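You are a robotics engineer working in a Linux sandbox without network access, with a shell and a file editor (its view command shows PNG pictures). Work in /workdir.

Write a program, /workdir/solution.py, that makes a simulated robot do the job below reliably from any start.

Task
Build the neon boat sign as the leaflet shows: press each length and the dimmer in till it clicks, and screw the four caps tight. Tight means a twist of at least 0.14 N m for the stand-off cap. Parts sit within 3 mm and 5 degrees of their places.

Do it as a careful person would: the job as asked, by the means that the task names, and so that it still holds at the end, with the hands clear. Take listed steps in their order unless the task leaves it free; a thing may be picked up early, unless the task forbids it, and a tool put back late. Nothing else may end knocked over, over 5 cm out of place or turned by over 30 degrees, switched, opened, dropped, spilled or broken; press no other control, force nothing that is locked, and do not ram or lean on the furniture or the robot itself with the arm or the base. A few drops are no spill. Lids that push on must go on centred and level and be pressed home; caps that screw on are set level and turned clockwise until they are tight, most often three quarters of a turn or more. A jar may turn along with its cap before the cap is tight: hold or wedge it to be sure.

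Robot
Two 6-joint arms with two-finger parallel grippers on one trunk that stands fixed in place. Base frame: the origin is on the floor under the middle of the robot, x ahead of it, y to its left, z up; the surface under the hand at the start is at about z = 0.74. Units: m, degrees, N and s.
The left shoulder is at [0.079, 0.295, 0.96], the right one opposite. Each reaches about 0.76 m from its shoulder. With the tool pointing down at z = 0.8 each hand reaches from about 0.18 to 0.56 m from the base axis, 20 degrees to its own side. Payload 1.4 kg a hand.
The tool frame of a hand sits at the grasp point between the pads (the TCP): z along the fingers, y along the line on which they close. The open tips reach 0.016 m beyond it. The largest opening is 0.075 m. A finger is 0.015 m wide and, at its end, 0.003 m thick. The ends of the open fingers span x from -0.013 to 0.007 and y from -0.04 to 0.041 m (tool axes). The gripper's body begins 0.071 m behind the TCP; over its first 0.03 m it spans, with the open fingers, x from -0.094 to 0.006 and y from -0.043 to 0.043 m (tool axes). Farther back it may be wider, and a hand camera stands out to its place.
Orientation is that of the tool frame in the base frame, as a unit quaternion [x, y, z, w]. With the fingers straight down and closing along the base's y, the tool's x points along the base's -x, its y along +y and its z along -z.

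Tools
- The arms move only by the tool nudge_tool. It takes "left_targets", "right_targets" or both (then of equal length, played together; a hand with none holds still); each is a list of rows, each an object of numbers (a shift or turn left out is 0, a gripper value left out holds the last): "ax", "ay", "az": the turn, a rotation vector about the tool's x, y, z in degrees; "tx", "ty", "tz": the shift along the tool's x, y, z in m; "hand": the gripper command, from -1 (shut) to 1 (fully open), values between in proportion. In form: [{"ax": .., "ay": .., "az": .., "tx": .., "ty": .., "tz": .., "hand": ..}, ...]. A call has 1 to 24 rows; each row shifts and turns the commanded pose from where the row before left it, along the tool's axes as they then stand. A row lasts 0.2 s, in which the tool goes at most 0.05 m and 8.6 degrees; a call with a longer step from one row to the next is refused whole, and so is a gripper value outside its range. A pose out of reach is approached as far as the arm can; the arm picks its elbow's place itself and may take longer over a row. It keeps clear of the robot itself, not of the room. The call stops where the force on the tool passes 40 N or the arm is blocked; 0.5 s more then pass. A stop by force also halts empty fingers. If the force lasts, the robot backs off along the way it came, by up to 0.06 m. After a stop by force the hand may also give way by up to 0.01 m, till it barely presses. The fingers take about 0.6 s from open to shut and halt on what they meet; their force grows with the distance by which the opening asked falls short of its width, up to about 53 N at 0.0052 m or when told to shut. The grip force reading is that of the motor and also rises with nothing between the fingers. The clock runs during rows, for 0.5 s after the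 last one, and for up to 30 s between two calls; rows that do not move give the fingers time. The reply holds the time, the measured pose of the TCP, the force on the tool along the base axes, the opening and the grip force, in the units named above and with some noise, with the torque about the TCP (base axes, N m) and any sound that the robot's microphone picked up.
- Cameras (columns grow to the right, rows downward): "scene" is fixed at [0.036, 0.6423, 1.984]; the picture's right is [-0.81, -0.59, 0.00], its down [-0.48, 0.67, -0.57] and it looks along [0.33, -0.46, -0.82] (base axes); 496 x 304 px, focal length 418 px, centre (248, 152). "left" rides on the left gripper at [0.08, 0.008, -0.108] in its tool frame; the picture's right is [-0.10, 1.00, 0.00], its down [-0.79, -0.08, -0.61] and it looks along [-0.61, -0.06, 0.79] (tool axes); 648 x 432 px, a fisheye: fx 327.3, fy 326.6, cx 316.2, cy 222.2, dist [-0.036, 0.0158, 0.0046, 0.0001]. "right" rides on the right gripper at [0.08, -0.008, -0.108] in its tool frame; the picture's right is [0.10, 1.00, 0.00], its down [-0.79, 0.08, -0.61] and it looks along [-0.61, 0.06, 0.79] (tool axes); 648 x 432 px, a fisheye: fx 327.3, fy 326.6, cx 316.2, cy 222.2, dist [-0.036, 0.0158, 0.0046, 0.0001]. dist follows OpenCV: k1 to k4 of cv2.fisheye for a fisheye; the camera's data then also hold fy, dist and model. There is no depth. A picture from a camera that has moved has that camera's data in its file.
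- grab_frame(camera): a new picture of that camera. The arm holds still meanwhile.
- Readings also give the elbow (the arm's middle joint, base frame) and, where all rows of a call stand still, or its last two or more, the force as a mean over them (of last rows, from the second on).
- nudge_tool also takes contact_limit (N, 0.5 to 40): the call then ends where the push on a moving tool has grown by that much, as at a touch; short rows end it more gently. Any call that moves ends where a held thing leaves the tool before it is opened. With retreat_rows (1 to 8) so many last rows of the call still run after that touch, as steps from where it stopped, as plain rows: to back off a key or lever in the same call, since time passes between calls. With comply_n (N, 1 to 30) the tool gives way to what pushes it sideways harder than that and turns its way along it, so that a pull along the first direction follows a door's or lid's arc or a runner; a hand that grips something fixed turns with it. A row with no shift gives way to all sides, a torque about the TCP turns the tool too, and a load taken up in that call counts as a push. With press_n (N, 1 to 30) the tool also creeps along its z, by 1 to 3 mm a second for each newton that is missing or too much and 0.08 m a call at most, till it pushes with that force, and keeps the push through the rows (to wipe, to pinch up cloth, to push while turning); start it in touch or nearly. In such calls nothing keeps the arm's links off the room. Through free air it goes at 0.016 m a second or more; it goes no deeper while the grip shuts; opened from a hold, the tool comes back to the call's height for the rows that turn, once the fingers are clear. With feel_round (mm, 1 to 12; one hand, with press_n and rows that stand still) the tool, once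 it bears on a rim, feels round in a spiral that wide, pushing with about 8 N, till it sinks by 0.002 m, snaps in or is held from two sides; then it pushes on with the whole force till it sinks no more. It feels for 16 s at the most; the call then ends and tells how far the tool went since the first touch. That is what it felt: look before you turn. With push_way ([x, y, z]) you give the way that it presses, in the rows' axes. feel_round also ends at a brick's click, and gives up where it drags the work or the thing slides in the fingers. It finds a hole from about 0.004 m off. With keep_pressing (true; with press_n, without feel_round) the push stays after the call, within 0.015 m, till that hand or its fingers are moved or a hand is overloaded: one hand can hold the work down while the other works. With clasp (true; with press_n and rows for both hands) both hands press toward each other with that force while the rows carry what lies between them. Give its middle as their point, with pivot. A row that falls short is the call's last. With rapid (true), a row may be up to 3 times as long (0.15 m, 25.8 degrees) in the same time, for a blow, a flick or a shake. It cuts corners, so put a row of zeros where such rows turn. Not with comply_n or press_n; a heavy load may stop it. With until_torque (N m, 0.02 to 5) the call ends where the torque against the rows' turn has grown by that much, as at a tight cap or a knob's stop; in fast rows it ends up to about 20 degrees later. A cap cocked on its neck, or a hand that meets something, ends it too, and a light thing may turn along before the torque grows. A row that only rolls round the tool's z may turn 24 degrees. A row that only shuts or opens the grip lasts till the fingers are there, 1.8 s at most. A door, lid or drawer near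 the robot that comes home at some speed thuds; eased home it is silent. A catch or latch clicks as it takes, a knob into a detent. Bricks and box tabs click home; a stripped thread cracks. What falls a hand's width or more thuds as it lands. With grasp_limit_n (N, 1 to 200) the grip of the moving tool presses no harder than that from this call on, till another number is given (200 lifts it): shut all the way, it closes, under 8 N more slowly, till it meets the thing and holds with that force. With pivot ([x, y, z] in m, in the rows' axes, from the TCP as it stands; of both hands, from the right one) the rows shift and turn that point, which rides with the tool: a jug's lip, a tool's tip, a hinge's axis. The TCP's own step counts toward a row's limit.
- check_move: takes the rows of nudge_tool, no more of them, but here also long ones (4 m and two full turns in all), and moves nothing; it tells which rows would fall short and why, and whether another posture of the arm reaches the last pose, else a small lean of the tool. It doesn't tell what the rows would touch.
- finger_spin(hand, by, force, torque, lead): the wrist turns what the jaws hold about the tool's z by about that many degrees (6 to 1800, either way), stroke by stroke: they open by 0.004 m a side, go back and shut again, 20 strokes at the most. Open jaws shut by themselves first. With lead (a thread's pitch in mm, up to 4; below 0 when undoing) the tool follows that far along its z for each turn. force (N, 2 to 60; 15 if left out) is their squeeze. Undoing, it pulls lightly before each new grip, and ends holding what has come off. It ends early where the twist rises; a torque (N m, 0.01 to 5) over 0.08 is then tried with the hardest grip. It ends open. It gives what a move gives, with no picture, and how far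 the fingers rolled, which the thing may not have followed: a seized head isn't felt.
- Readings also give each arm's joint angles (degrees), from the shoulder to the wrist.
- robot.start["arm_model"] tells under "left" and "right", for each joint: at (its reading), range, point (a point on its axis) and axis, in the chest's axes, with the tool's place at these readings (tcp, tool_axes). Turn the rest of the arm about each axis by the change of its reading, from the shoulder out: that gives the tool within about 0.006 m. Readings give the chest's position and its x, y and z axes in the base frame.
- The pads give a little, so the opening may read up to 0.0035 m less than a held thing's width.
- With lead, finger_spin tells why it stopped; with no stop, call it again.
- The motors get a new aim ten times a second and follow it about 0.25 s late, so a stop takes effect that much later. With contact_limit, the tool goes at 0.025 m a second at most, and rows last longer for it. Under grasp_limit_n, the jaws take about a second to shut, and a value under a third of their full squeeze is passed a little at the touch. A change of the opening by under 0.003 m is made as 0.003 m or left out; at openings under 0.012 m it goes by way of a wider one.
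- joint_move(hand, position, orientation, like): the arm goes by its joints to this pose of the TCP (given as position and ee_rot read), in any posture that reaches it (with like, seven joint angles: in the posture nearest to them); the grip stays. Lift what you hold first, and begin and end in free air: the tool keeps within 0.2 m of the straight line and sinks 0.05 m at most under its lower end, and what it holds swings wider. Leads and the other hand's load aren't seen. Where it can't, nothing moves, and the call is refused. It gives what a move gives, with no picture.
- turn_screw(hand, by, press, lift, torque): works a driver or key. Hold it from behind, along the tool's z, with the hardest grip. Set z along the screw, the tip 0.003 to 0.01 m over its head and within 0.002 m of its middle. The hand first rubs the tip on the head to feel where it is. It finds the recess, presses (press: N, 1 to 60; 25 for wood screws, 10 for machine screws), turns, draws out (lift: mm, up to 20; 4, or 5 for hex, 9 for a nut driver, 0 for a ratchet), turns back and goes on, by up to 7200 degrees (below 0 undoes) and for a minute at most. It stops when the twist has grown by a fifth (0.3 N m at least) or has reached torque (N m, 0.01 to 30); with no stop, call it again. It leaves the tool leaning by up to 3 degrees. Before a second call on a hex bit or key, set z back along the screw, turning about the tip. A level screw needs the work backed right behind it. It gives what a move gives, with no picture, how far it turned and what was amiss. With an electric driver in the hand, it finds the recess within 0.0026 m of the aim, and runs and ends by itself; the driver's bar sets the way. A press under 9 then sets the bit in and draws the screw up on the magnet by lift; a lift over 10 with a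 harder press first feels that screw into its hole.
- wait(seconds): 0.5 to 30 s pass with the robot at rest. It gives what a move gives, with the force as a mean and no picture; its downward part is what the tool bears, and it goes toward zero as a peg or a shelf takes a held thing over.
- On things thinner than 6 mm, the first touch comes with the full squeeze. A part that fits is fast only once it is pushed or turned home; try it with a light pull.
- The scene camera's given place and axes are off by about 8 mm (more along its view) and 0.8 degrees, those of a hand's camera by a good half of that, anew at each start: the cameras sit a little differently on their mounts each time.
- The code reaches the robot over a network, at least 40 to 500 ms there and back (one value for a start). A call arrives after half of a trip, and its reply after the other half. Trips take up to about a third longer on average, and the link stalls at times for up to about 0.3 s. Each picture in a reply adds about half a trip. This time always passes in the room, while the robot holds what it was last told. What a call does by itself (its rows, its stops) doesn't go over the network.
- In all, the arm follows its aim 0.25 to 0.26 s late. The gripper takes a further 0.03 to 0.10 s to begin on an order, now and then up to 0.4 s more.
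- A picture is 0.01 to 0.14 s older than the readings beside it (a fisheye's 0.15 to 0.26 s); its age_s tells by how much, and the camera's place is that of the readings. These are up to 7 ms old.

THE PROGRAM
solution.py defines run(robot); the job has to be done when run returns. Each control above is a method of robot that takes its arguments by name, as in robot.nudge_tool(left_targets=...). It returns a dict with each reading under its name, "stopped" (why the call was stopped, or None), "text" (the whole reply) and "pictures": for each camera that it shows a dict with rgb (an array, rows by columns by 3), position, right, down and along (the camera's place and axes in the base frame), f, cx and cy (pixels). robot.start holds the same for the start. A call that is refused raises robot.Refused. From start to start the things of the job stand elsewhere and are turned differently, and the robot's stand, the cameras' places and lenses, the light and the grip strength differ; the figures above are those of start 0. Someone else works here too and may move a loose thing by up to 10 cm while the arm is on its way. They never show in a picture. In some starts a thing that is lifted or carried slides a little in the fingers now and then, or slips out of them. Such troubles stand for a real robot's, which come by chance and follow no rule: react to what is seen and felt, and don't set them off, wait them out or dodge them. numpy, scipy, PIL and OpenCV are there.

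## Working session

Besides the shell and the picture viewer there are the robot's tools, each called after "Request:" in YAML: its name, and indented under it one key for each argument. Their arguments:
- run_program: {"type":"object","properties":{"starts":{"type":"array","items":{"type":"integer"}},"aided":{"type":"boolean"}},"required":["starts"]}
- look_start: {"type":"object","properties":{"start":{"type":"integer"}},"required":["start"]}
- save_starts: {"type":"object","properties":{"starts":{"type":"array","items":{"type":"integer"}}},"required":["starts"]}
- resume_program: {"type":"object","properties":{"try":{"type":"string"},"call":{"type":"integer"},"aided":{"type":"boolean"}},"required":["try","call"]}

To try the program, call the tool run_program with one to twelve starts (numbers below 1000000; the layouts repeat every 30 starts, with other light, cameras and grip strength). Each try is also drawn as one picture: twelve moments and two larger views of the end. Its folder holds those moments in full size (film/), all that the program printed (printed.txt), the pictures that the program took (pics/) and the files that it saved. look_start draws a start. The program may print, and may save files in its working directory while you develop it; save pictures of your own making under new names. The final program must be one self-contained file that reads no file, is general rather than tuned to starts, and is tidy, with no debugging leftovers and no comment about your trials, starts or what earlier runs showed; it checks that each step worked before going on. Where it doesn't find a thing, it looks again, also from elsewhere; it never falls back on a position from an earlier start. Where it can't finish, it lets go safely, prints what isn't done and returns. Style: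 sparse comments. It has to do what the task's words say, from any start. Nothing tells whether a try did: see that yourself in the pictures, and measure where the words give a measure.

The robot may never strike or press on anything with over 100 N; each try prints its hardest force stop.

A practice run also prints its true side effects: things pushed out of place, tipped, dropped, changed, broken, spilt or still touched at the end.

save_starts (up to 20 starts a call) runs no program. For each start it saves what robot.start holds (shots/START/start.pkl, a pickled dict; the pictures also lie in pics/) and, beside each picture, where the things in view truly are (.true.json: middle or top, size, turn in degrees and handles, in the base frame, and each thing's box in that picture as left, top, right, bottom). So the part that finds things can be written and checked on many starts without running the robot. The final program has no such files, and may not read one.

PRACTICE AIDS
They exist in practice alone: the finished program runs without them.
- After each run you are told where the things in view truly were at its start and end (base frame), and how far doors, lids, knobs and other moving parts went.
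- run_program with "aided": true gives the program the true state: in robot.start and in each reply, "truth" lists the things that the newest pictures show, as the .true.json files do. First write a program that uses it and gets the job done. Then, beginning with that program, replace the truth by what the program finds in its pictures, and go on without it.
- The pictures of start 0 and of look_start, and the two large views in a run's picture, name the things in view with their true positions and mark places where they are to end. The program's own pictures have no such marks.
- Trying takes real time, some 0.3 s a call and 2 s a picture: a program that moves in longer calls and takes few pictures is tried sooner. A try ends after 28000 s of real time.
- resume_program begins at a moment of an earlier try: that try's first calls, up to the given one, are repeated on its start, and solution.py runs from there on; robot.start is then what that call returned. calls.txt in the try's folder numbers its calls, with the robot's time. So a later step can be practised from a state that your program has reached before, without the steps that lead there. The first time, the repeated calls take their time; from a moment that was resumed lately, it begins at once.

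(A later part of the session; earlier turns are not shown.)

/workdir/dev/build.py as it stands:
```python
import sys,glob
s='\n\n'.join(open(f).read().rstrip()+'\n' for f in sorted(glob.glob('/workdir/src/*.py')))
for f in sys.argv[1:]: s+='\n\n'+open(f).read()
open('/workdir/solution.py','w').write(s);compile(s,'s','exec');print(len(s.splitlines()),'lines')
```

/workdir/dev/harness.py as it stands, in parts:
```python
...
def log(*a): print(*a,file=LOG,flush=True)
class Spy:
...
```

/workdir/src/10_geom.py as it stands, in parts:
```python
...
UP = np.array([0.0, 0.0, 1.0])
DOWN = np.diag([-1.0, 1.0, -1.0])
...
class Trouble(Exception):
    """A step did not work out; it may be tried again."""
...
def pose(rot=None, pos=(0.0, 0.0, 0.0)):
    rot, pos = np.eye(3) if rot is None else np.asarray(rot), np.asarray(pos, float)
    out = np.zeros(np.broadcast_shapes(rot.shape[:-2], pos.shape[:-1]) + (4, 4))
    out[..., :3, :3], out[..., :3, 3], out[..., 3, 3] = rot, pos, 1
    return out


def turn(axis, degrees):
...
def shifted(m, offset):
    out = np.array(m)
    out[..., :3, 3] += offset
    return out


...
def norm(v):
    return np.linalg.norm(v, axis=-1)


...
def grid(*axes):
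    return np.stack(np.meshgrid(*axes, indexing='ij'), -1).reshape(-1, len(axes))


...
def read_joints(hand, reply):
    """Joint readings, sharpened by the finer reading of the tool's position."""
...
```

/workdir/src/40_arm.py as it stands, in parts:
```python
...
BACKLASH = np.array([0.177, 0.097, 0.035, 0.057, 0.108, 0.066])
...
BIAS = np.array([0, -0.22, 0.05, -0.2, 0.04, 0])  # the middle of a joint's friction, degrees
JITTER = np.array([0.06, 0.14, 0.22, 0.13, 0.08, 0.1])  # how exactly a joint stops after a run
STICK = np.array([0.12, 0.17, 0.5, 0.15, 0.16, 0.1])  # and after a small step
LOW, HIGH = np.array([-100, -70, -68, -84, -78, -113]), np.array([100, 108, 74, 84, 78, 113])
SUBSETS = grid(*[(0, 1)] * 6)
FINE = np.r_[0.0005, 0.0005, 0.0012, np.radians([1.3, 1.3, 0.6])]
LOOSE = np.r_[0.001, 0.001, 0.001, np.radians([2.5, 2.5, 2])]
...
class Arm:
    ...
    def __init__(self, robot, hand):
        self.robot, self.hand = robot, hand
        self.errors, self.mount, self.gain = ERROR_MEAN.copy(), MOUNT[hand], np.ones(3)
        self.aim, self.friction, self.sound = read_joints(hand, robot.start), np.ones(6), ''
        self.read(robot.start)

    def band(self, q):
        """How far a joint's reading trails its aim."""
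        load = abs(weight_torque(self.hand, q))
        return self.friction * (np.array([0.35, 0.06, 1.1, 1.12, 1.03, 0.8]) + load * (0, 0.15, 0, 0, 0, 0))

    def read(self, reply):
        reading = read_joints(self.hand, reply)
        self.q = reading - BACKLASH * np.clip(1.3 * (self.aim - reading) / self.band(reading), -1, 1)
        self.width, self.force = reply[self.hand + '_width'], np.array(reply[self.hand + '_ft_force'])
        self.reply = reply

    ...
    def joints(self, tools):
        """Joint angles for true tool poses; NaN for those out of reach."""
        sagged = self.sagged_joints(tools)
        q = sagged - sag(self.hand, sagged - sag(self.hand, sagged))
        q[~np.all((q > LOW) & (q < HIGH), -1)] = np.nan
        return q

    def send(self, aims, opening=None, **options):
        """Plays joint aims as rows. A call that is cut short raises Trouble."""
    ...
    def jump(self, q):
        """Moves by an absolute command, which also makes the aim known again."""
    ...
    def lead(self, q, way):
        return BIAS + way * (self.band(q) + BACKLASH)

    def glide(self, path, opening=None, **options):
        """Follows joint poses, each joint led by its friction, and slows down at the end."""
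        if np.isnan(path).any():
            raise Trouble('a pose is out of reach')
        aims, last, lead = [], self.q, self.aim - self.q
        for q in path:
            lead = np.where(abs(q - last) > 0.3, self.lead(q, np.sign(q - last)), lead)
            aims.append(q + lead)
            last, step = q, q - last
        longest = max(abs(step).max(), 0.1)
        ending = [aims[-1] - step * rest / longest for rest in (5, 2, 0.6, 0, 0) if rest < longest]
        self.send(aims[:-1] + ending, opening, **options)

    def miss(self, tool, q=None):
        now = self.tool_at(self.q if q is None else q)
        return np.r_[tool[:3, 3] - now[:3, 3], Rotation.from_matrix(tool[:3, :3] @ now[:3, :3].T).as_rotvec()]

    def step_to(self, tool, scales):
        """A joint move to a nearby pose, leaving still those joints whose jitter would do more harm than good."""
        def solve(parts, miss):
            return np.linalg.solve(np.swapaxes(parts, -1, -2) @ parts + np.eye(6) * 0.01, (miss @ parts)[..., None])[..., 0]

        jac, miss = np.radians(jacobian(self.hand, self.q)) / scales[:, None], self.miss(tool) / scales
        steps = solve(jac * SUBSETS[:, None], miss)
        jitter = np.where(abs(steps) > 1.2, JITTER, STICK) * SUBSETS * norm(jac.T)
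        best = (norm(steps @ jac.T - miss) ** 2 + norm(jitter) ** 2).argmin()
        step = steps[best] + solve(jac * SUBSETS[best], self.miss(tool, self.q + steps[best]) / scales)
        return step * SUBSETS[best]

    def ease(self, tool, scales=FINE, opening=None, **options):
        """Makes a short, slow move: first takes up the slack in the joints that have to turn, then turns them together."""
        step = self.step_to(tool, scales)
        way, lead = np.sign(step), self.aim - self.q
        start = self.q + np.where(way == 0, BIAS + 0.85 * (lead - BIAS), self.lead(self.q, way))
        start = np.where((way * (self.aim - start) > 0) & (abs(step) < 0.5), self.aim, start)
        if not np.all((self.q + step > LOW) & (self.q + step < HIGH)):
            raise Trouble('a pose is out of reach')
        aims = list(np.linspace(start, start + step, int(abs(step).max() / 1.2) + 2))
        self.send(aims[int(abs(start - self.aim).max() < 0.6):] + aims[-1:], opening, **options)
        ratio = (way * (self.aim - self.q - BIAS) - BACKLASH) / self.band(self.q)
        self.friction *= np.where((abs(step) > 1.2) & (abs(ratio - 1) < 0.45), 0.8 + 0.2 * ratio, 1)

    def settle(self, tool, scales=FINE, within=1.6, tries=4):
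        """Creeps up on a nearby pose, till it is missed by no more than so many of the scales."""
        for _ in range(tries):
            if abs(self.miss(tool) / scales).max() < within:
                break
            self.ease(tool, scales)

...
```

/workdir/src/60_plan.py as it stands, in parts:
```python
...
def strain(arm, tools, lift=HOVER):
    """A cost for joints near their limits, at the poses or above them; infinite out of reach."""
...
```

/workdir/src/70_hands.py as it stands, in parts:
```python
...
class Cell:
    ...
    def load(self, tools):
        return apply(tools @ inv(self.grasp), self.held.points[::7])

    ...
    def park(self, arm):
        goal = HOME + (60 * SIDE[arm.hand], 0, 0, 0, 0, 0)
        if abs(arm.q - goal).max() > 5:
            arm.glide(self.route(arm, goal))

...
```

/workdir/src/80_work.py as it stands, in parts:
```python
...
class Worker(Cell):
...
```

Request:
resume_program:
  try: "011_start0"
  call: 109
  aided: true

```text
start 0: the program ran to its end; ended at 241 s after 46 calls; force stops 0; side effects: none; picture: runs/012_start0/film.png
truly, at the start (base frame, m): sign backboard middle [0.495, -0.05, 0.758], turned -90.0 degrees; neon wave middle [0.399, -0.376, 0.748], turned -92.0 degrees; neon wave middle [0.662, -0.372, 0.748], turned 89.0 degrees; neon hull middle [0.308, 0.091, 0.748], turned -84.0 degrees; neon deck line middle [0.458, 0.213, 0.746], turned -102.0 degrees; neon mast middle [0.41, 0.268, 0.748], turned 5.0 degrees; neon pennant middle [0.743, 0.376, 0.746], turned 158.0 degrees; neon mainsail middle [0.554, 0.204, 0.748], turned -88.0 degrees; neon jib middle [0.534, 0.327, 0.748], turned -88.0 degrees; neon sun middle [0.605, -0.577, 0.748], turned 45.0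 degrees; neon horizon middle [0.397, -0.584, 0.746], turned 77.0 degrees; long neon gleam middle [0.649, 0.191, 0.746], turned 115.0 degrees; short neon gleam middle [0.553, 0.428, 0.746], turned 7.0 degrees; neon gull middle [0.455, -0.283, 0.748], turned -98.0 degrees; neon gull middle [0.517, -0.362, 0.748], turned 102.0 degrees; dimmer middle [0.337, 0.258, 0.75], turned 63.0 degrees
truly, at the end (base frame, m): sign backboard middle [0.494, -0.051, 0.758], turned -90.0 degrees; neon wave middle [0.386, 0.019, 0.776], turned 90.0 degrees; neon wave middle [0.662, -0.372, 0.748], turned 89.0 degrees; neon hull middle [0.308, 0.091, 0.748], turned -84.0 degrees; neon deck line middle [0.458, 0.213, 0.746], turned -102.0 degrees; neon mast middle [0.41, 0.268, 0.748], turned 5.0 degrees; neon pennant middle [0.743, 0.376, 0.746], turned 158.0 degrees; neon mainsail middle [0.554, 0.204, 0.748], turned -88.0 degrees; neon jib middle [0.534, 0.327, 0.748], turned -88.0 degrees; neon sun middle [0.605, -0.577, 0.748], turned 45.0 degrees; neon horizon middle [0.397, -0.584, 0.746], turned 77.0 degrees; long neon gleam middle [0.649, 0.191, 0.746], turned 115.0 degrees; short neon gleam middle [0.553, 0.428, 0.746], turned 7.0 degrees; neon gull middle [0.455, -0.283, 0.748], turned -98.0 degrees; neon gull middle [0.517, -0.362, 0.748], turned 102.0 degrees; dimmer middle [0.337, 0.258, 0.75], turned 63.0 degrees
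```

```bash
cd /workdir && cat runs/012_start0/log.txt | cut -c1-260
```

```text
grip t 180.3 off [ 0.31 -0.31 -1.32 -0.91  0.53 -1.14] F [-0.1 -1.6  3.5] lead [ 0.35  1.27  1.03 -1.04 -0.65 -0.41] w 0.0113 tau [-0.62 -1.37 -0.45  0.28 -0.11  0.15]
pull t 181.8 off [ 0.05 -1.08 -1.8  -0.85  0.78 -1.28] F [ 8.2  9.1 -4.1] lead [ 0.42 -2.47  0.8   1.46  1.25 -2.08] w 0.0113 tau [ 0.1  -0.33 -3.15 -3.05  0.1  -0.14]
pull t 183.5 off [-0.9  -0.39 -1.61 -0.86  0.77 -1.13] F [ 9.6  8.8 -5.2] lead [ 0.21 -3.08  0.59  1.86  1.61 -2.18] w 0.0113 tau [-0.46  0.05 -3.12 -3.22 -0.18 -0.17]
pull t 185.1 off [-1.52 -1.42 -1.51 -0.88  0.81 -0.97] F [ 9.1  8.5 -7.2] lead [ 0.22 -3.54  0.1   2.25  1.35 -1.91] w 0.0113 tau [-0.29  0.94 -2.58 -3.18 -0.21 -0.28]
[([0.386, 0.019, 0.776], 90.0, 0)]
touch t 199.9 off [ 2.53  0.65  8.19  0.45  0.14 -0.08] F [-11.7  -4.2   4.8] lead [-0.21  2.69 -0.65 -1.78  0.6   0.89] w 0.0 tau [ 0.4  -0.29  2.64  2.23  0.09 -0.05]
[([0.494, -0.051, 0.758], -90.0, 0)]
F10 t 201.9 off [ 1.31  0.55  6.25 -0.05  0.81 -0.03] F [-12.7  -5.4  16.2] lead [-0.31  6.34  2.64  4.46  0.35  0.82] w 0.0 tau [-0.02 -6.6  -1.01  0.98  0.04 -0.05]
   cmd gap 0.09807346064113869
F16 t 203.3 off [-0.63 -0.78  4.64 -0.25  1.32 -0.08] F [-9.2 -4.  22. ] lead [-0.26  8.78  4.01  8.31  0.13  0.75] w 0.0 tau [ -0.04 -10.43  -4.15  -0.43   0.05  -0.07]
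   cmd gap 0.14370958441928294
  #79 nudge_tool: stops so far: 1 | stopped in row 2 (right hand): the arm was blocked (hand on something outside); the commanded pose is now the measured one
stop t 205.1 off [ 2.41  0.19  7.3   0.11  0.64 -0.15] F [-1.   0.   2.9] lead [0. 0. 0. 0. 0. 0.] w 0.0 tau [ 0.18 -1.46 -0.69 -0.15  0.02  0.03]
  #80 joint_move: stops so far: 1
[([0.494, -0.051, 0.758], -90.0, 0)]
  #82 nudge_tool: stops so far: 1
  #83 nudge_tool: stops so far: 1
  #84 nudge_tool: stops so far: 1
touch t 212.9 off [2.11 1.48 8.07 0.11 0.1  0.27] F [-9.  -3.8  6.2] lead [ 0.04  2.74 -0.59 -1.56  0.68 -1.09] w 0.0 tau [-0.1  -1.55  1.28  1.5  -0.07  0.04]
[([0.494, -0.051, 0.758], -90.0, 0)]
  #86 nudge_tool: stops so far: 1
F10 t 214.8 off [ 1.76  0.9   6.89 -0.23  0.1   0.54] F [-11.3  -4.1  15.6] lead [ 0.03  6.22  1.14  2.23  0.35 -0.8 ] w 0.0 tau [ 0.24 -6.46 -1.27  0.76  0.08  0.1 ]
   cmd gap 0.07827125612399137
  #87 nudge_tool: stops so far: 1
F16 t 216.1 off [ 1.73 -0.47  5.87 -0.4   0.22  0.47] F [-13.9  -5.2  21.9] lead [ 0.12  8.26  2.22  4.42  0.19 -0.76] w 0.0 tau [ 0.24 -9.56 -2.58  0.51  0.1   0.07]
   cmd gap 0.11354334470921039
  #88 nudge_tool: stops so far: 1
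F20 t 217.3 off [ 0.76 -0.21  4.83 -0.62  0.39  0.59] F [-13.9  -5.3  25.8] lead [ 0.03  9.61  2.96  5.76  0.03 -0.75] w 0.0 tau [  0.21 -11.68  -3.85   0.1    0.15   0.09]
   cmd gap 0.1361373847553647
  #89 nudge_tool: stops so far: 1
F24 t 218.6 off [-1.32 -1.68 -0.91 -0.87  1.    0.54] F [-10.9  -4.4  28.4] lead [ 0.08 10.54  3.53  7.25 -0.03 -0.75] w 0.0 tau [  0.01 -13.52  -5.59  -0.76   0.08   0.07]
   cmd gap 0.1537313559867742
  #90 nudge_tool: stops so far: 2 | stopped in row 2 (right hand): the arm was blocked (hand on something outside); the commanded pose is now the measured one
stop t 219.8 off [ 2.36  0.    6.81 -0.23  0.07  0.51] F [-2.8 -1.4  2.8] lead [0. 0. 0. 0. 0. 0.] w 0.0 tau [-0.13 -0.97  0.11  0.36 -0.03 -0.  ]
  #91 joint_move: stops so far: 2
[([0.494, -0.051, 0.758], -90.0, 0)]
  #93 nudge_tool: stops so far: 2
  #94 nudge_tool: stops so far: 2
  #95 nudge_tool: stops so far: 2
touch t 227.6 off [0.79 0.62 3.51 0.8  1.13 0.18] F [-7.2 -2.4  4. ] lead [-0.08  2.25 -0.94 -1.59  0.99 -0.94] w 0.0 tau [ 0.09 -0.47  1.62  1.78 -0.03  0.06]
[([0.494, -0.051, 0.758], -90.0, 0)]
  #97 nudge_tool: stops so far: 2
F10 t 229.4 off [ 0.33 -0.36  2.89  0.64  1.25  0.31] F [-5.2 -0.4 12.6] lead [-0.03  5.44  0.79 -0.72  0.51 -0.84] w 0.0 tau [ 0.58 -4.56 -1.15  1.26  0.23  0.18]
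   cmd gap 0.04837734706866737
  #98 nudge_tool: stops so far: 2
F16 t 230.7 off [-0.1  -0.69  2.06  0.56  1.51  0.39] F [-6.6 -2.9 20.5] lead [-0.01  7.16  2.06 -0.41  0.11 -0.81] w 0.0 tau [-0.21 -7.88 -2.49  1.52 -0.02  0.04]
   cmd gap 0.07070988872476705
  #99 nudge_tool: stops so far: 2
F20 t 231.9 off [-0.54 -0.8   1.63  0.41  1.64  0.51] F [-6.  -1.8 24.2] lead [-0.05  8.35  2.87 -0.29 -0.06 -0.75] w 0.0 tau [ 0.16 -9.64 -3.65  1.32  0.15  0.09]
   cmd gap 0.08545406882838057
  #100 nudge_tool: stops so far: 2
F24 t 233.1 off [-2.63 -2.4  -2.3   0.13  2.48  0.3 ] F [-2.5  0.5 27.3] lead [ 0.05  9.    3.88 -0.5  -0.25 -0.88] w 0.0 tau [  0.56 -11.64  -5.64   0.43   0.25   0.14]
   cmd gap 0.09619276450922146
  #101 nudge_tool: stops so far: 2
F28 t 234.4 off [-4.5  -2.51 -4.78 -0.07  2.82  0.48] F [-5.6 -1.7 30.9] lead [-0.04 10.08  4.34 -0.33 -0.56 -0.82] w 0.0 tau [  0.14 -12.55  -5.19   1.3    0.22   0.1 ]
   cmd gap 0.10787717029731261
  #102 nudge_tool: stops so far: 2
F32 t 236.1 off [0.29 1.84 3.82 0.65 1.62 0.65] F [3.7 1.2 6.5] lead [-0.23 12.15  5.62  0.05 -0.91 -0.92] w 0.0 tau [-0.09 -3.48 -2.8  -0.91  0.04  0.  ]
   cmd gap 0.13321765930327076
  #103 nudge_tool: stops so far: 2
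F36 t 237.4 off [0.01 1.77 3.27 0.61 1.69 0.65] F [-0.6  0.  10.3] lead [-0.24 13.38  6.37  0.34 -0.79 -0.96] w 0.0 tau [ 0.09 -4.44 -2.23  0.11  0.1   0.04]
   cmd gap 0.1477608581908857
  #104 nudge_tool: stops so far: 2
  #105 joint_move: stops so far: 2
[([0.494, -0.051, 0.758], -90.0, 0)]
```

```bash
cd /workdir
python3 - <<'E'
p='src/40_arm.py';s=open(p).read()
s=s.replace("self.aim, self.friction, self.sound = read_joints(hand, robot.start), np.ones(6), ''",
"self.aim, self.sound = read_joints(hand, robot.start), ''\n        self.trails = np.zeros((2, 6, 3)).tolist()")
s=s.replace("return self.friction * (np.array([0.35, 0.06, 1.1, 1.12, 1.03, 0.8]) + load * (0, 0.15, 0, 0, 0, 0))","return np.array([0.35, 0.06, 1.1, 1.12, 1.03, 0.8]) + load * (0, 0.15, 0, 0, 0, 0)")
s=s.replace('''        return BIAS + way * (self.band(q) + BACKLASH)
''','''        """The aim, less the angle, at which joints that turn this way come to rest."""
        back, forth = ([np.median(seen[-25:]) for seen in side] for side in self.trails)
        return BIAS + way * (self.band(q) + BACKLASH) + (1 - way) / 2 * back + (1 + way) / 2 * forth

    def learn_friction(self, step):
        trail = self.aim - self.q - BIAS - np.sign(step) * (self.band(self.q) + BACKLASH)
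        for j in np.flatnonzero((abs(step) > 1.2) & (abs(trail) < 0.8)):
            self.trails[int(step[j] > 0)][j].append(trail[j])
''')
s=s.replace('''        self.send(aims[:-1] + ending, opening, **options)
''','''        self.send(aims[:-1] + ending, opening, **options)
        self.learn_friction(step)
''')
a=s.index("    def ease(");b=s.index("    def settle(")
s=s[:a]+'''    def ease(self, tool, scales=FINE, opening=None, shake=False):
        """A short, slow move: takes up the slack in the joints that have to turn, then turns them together.

        A fading shake of the wrist frees it from its friction, so that it ends centred or follows a chamfer."""
        step = self.step_to(tool, scales, WRIST * shake)
        if not np.all((self.q + step > LOW) & (self.q + step < HIGH)):
            raise Trouble('a pose is out of reach')
        way, middle = np.sign(step), self.lead(self.q, 0)
        start = self.q + np.where(way == 0, middle + 0.85 * (self.aim - self.q - middle), self.lead(self.q, way))
        start = np.where((way * (self.aim - start) > 0) & (abs(step) < 0.5), self.aim, start)
        start = np.where(WRIST * shake, self.q + middle, start)
        aims = np.linspace(start, start + step, int(abs(step).max() / 1.2) + 2)
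        if shake:
            sizes = np.r_[np.full(len(aims) - 1, SHAKE[0]), SHAKE]
            aims = np.r_[aims, [aims[-1]] * (len(SHAKE) - 1)] + np.outer(sizes * (-1) ** np.arange(len(sizes)), WRIST * self.band(self.q))
        self.send([*aims[int(abs(start - self.aim).max() < 0.6):], aims[-1]], opening)
        self.learn_friction(step * ~(WRIST * shake))

'''+s[b:]
s=s.replace("def step_to(self, tool, scales):","def step_to(self, tool, scales, free):")
s=s.replace("jitter = np.where(abs(steps) > 1.2, JITTER, STICK) * SUBSETS * norm(jac.T)","jitter = np.where(abs(steps) > 1.2, JITTER, STICK) * SUBSETS * ~free * norm(jac.T)")
s=s.replace("SUBSETS = grid(*[(0, 1)] * 6)\n","SUBSETS, WRIST = grid(*[(0, 1)] * 6), np.arange(6) > 2\nSHAKE = (2.6, 2.45, 2.3, 2.15, 2, 1.85, 1.7, 1.5, 0.7, 0)\n")
open(p,'w').write(s)
E
cat > dev/x6.py <<'E'
@guarded
def run(robot):
    robot=Spy(robot);w=Worker(robot);arm=w.arms['right'];rng=np.random.default_rng(1);D=[]
    for a in w.arms.values(): a.jump(a.q)
    w.park(w.arms['left'])
    for k in range(24):
        while True:
            r=rng.uniform(.3,.58);az=rng.uniform(-30,30);pitch=np.clip((r-.42)*260,0,45)+rng.uniform(-5,10)
            tool=pose(turn(2,az+rng.uniform(-40,40)*(r<.45))@turn(1,-pitch)@DOWN,[.06+r*np.cos(np.radians(az)),-.3+r*np.sin(np.radians(az)),.82])
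            if np.isfinite(strain(arm,tool[None]))[0]: break
        def rec(tag,t): D.append((tag,k%2,pose(turn(2,az))[:3,:3].T@arm.miss(t)[:3]*1000,arm.miss(t)[3:]*57.3,arm.aim-arm.q,robot.time))
        arm.glide([arm.joints(shifted(tool,.035*UP))]);rec('glide',shifted(tool,.035*UP))
        t=shifted(tool,.012*UP);arm.ease(t);rec('ease',t)
        arm.ease(t,shake=bool(k%2));rec('fix',t)
        arm.ease(tool,shake=bool(k%2));rec('down',tool)
        arm.ease(tool,shake=bool(k%2));rec('fix2',tool)
    pickle.dump(D,open('D.pkl','wb'));log([[round(float(np.median(x)),2) for x in s] for s in arm.trails])
E
python3 dev/build.py dev/harness.py dev/x6.py
```

```text
1493 lines
```

Request:
run_program:
  starts: [0,2]
  aided: true

```text
start 0: the program ran to its end; ended at 9 s after 4 calls; force stops 0; side effects: none; picture: runs/013_start0/film.png
truly, at the start (base frame, m): sign backboard middle [0.495, -0.05, 0.758], turned -90.0 degrees; neon wave middle [0.399, -0.376, 0.748], turned -92.0 degrees; neon wave middle [0.662, -0.372, 0.748], turned 89.0 degrees; neon hull middle [0.308, 0.091, 0.748], turned -84.0 degrees; neon deck line middle [0.458, 0.213, 0.746], turned -102.0 degrees; neon mast middle [0.41, 0.268, 0.748], turned 5.0 degrees; neon pennant middle [0.743, 0.376, 0.746], turned 158.0 degrees; neon mainsail middle [0.554, 0.204, 0.748], turned -88.0 degrees; neon jib middle [0.534, 0.327, 0.748], turned -88.0 degrees; neon sun middle [0.605, -0.577, 0.748], turned 45.0 degrees; neon horizon middle [0.397, -0.584, 0.746], turned 77.0 degrees; long neon gleam middle [0.649, 0.191, 0.746], turned 115.0 degrees; short neon gleam middle [0.553, 0.428, 0.746], turned 7.0 degrees; neon gull middle [0.455, -0.283, 0.748], turned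 -98.0 degrees; neon gull middle [0.517, -0.362, 0.748], turned 102.0 degrees; dimmer middle [0.337, 0.258, 0.75], turned 63.0 degrees
truly, at the end (base frame, m): sign backboard middle [0.495, -0.05, 0.758], turned -90.0 degrees; neon wave middle [0.399, -0.376, 0.748], turned -92.0 degrees; neon wave middle [0.662, -0.372, 0.748], turned 89.0 degrees; neon hull middle [0.308, 0.091, 0.748], turned -84.0 degrees; neon deck line middle [0.458, 0.213, 0.746], turned -102.0 degrees; neon mast middle [0.41, 0.268, 0.748], turned 5.0 degrees; neon pennant middle [0.743, 0.376, 0.746], turned 158.0 degrees; neon mainsail middle [0.554, 0.204, 0.748], turned -88.0 degrees; neon jib middle [0.534, 0.327, 0.748], turned -88.0 degrees; neon sun middle [0.605, -0.577, 0.748], turned 45.0 degrees; neon horizon middle [0.397, -0.584, 0.746], turned 77.0 degrees; long neon gleam middle [0.649, 0.191, 0.746], turned 115.0 degrees; short neon gleam middle [0.553, 0.428, 0.746], turned 7.0 degrees; neon gull middle [0.455, -0.283, 0.748], turned -98.0 degrees; neon gull middle [0.517, -0.362, 0.748], turned 102.0 degrees; dimmer middle [0.337, 0.258, 0.75], turned 63.0 degrees
1, in run
    try: f(robot)
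         ~^^^^^^^
  File "solution.py", line 1489, in run
    t=shifted(tool,.012*UP);arm.ease(t);rec('ease',t)
                            ~~~~~~~~^^^
  File "solution.py", line 833, in ease
    way, middle = np.sign(step), self.lead(self.q, 0)
                                 ~~~~~~~~~^^^^^^^^^^^
  File "solution.py", line 789, in lead
    return BIAS + way * (self.band(q) + BACKLASH) + (1 - way) / 2 * back + (1 + way) / 2 * forth
                                                    ~~~~~~~~~~~~~~^~~~~~
TypeError: can't multiply sequence by non-int of type 'float'

start 2: the program ran to its end; ended at 9 s after 4 calls; force stops 0; side effects: none; picture: runs/013_start2/film.png
truly, at the start (base frame, m): sign backboard middle [0.394, -0.061, 0.758], turned -97.0 degrees; neon wave middle [0.265, -0.332, 0.748], turned -85.0 degrees; neon wave middle [0.303, -0.433, 0.748], turned -6.0 degrees; neon hull middle [0.223, 0.265, 0.748], turned -121.0 degrees; neon deck line middle [0.619, 0.309, 0.746], turned 92.0 degrees; neon mast middle [0.319, 0.245, 0.748], turned 5.0 degrees; neon pennant middle [0.345, 0.435, 0.746], turned 99.0 degrees; neon mainsail middle [0.416, 0.206, 0.748], turned -82.0 degrees; neon jib middle [0.427, 0.309, 0.748], turned -97.0 degrees; neon sun middle [0.506, -0.613, 0.748], turned -46.0 degrees; neon horizon middle [0.384, -0.354, 0.746], turned 26.0 degrees; long neon gleam middle [0.513, 0.312, 0.746], turned -78.0 degrees; short neon gleam middle [0.501, 0.416, 0.746], turned 54.0 degrees; neon gull middle [0.385, -0.543, 0.748], turned 1.0 degrees; neon gull middle [0.306, -0.55, 0.748], turned -57.0 degrees; dimmer middle [0.27, 0.451, 0.75], turned -162.0 degrees
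truly, at the end (base frame, m): sign backboard middle [0.394, -0.061, 0.758], turned -97.0 degrees; neon wave middle [0.265, -0.332, 0.748], turned -85.0 degrees; neon wave middle [0.303, -0.433, 0.748], turned -6.0 degrees; neon hull middle [0.223, 0.265, 0.748], turned -121.0 degrees; neon deck line middle [0.619, 0.309, 0.746], turned 92.0 degrees; neon mast middle [0.319, 0.245, 0.748], turned 5.0 degrees; neon pennant middle [0.345, 0.435, 0.746], turned 99.0 degrees; neon mainsail middle [0.416, 0.206, 0.748], turned -82.0 degrees; neon jib middle [0.427, 0.309, 0.748], turned -97.0 degrees; neon sun middle [0.506, -0.613, 0.748], turned -46.0 degrees; neon horizon middle [0.384, -0.354, 0.746], turned 26.0 degrees; long neon gleam middle [0.513, 0.312, 0.746], turned -78.0 degrees; short neon gleam middle [0.501, 0.416, 0.746], turned 54.0 degrees; neon gull middle [0.385, -0.543, 0.748], turned 1.0 degrees; neon gull middle [0.306, -0.55, 0.748], turned -57.0 degrees; dimmer middle [0.27, 0.451, 0.75], turned -162.0 degrees
1, in run
    try: f(robot)
         ~^^^^^^^
  File "solution.py", line 1489, in run
    t=shifted(tool,.012*UP);arm.ease(t);rec('ease',t)
                            ~~~~~~~~^^^
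  File "solution.py", line 833, in ease
    way, middle = np.sign(step), self.lead(self.q, 0)
                                 ~~~~~~~~~^^^^^^^^^^^
  File "solution.py", line 789, in lead
    return BIAS + way * (self.band(q) + BACKLASH) + (1 - way) / 2 * back + (1 + way) / 2 * forth
                                                    ~~~~~~~~~~~~~~^~~~~~
TypeError: can't multiply sequence by non-int of type 'float'
```

```bash
cd /workdir && cat > tmp/a.py <<'E'
import pickle,numpy as np
np.set_printoptions(precision=2,suppress=True,linewidth=200)
for s in (0,2):
    D=pickle.load(open(f'runs/013_start{s}/D.pkl','rb'));print('start',s,open(f'runs/013_start{s}/log.txt').read()[-200:])
    for tag in ('glide','ease','fix','down','fix2'):
      for sh in (0,1):
        E=np.array([np.r_[d[2],d[3]] for d in D[20:] if d[0]==tag and d[1]==sh]);print(tag,sh,'mean',E.mean(0)[:3],'rms',np.sqrt((E**2).mean(0)),'max',abs(E).max(0)[:3])
E
python3 tmp/a.py
```

```text
Traceback (most recent call last):
  File "/workdir/tmp/a.py", line 4, in <module>
    D=pickle.load(open(f'runs/013_start{s}/D.pkl','rb'));print('start',s,open(f'runs/013_start{s}/log.txt').read()[-200:])
                  ~~~~^^^^^^^^^^^^^^^^^^^^^^^^^^^^^^^^^
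FileNotFoundError: [Errno 2] No such file or directory: 'runs/013_start0/D.pkl'
```

```bash
cd /workdir; ls; wc -l src/*.py dev/*.py
```

```text
dev
pics
runs
shots
solution.py
src
start0
tmp
   164 src/10_geom.py
   140 src/20_shapes.py
   375 src/30_vision.py
   224 src/40_arm.py
   126 src/50_bench.py
   210 src/60_plan.py
   119 src/70_hands.py
    54 src/80_work.py
    20 dev/an.py
   102 dev/ba.py
    53 dev/base0.py
    71 dev/base1.py
     4 dev/build.py
    29 dev/cam.py
    21 dev/fing.py
    44 dev/fing2.py
    47 dev/harness.py
     7 dev/load.py
    41 dev/plantest.py
     7 dev/truth.py
    53 dev/x1.py
    24 dev/x2.py
    26 dev/x3.py
    40 dev/x4.py
    23 dev/x5.py
    17 dev/x6.py
  2041 total
```

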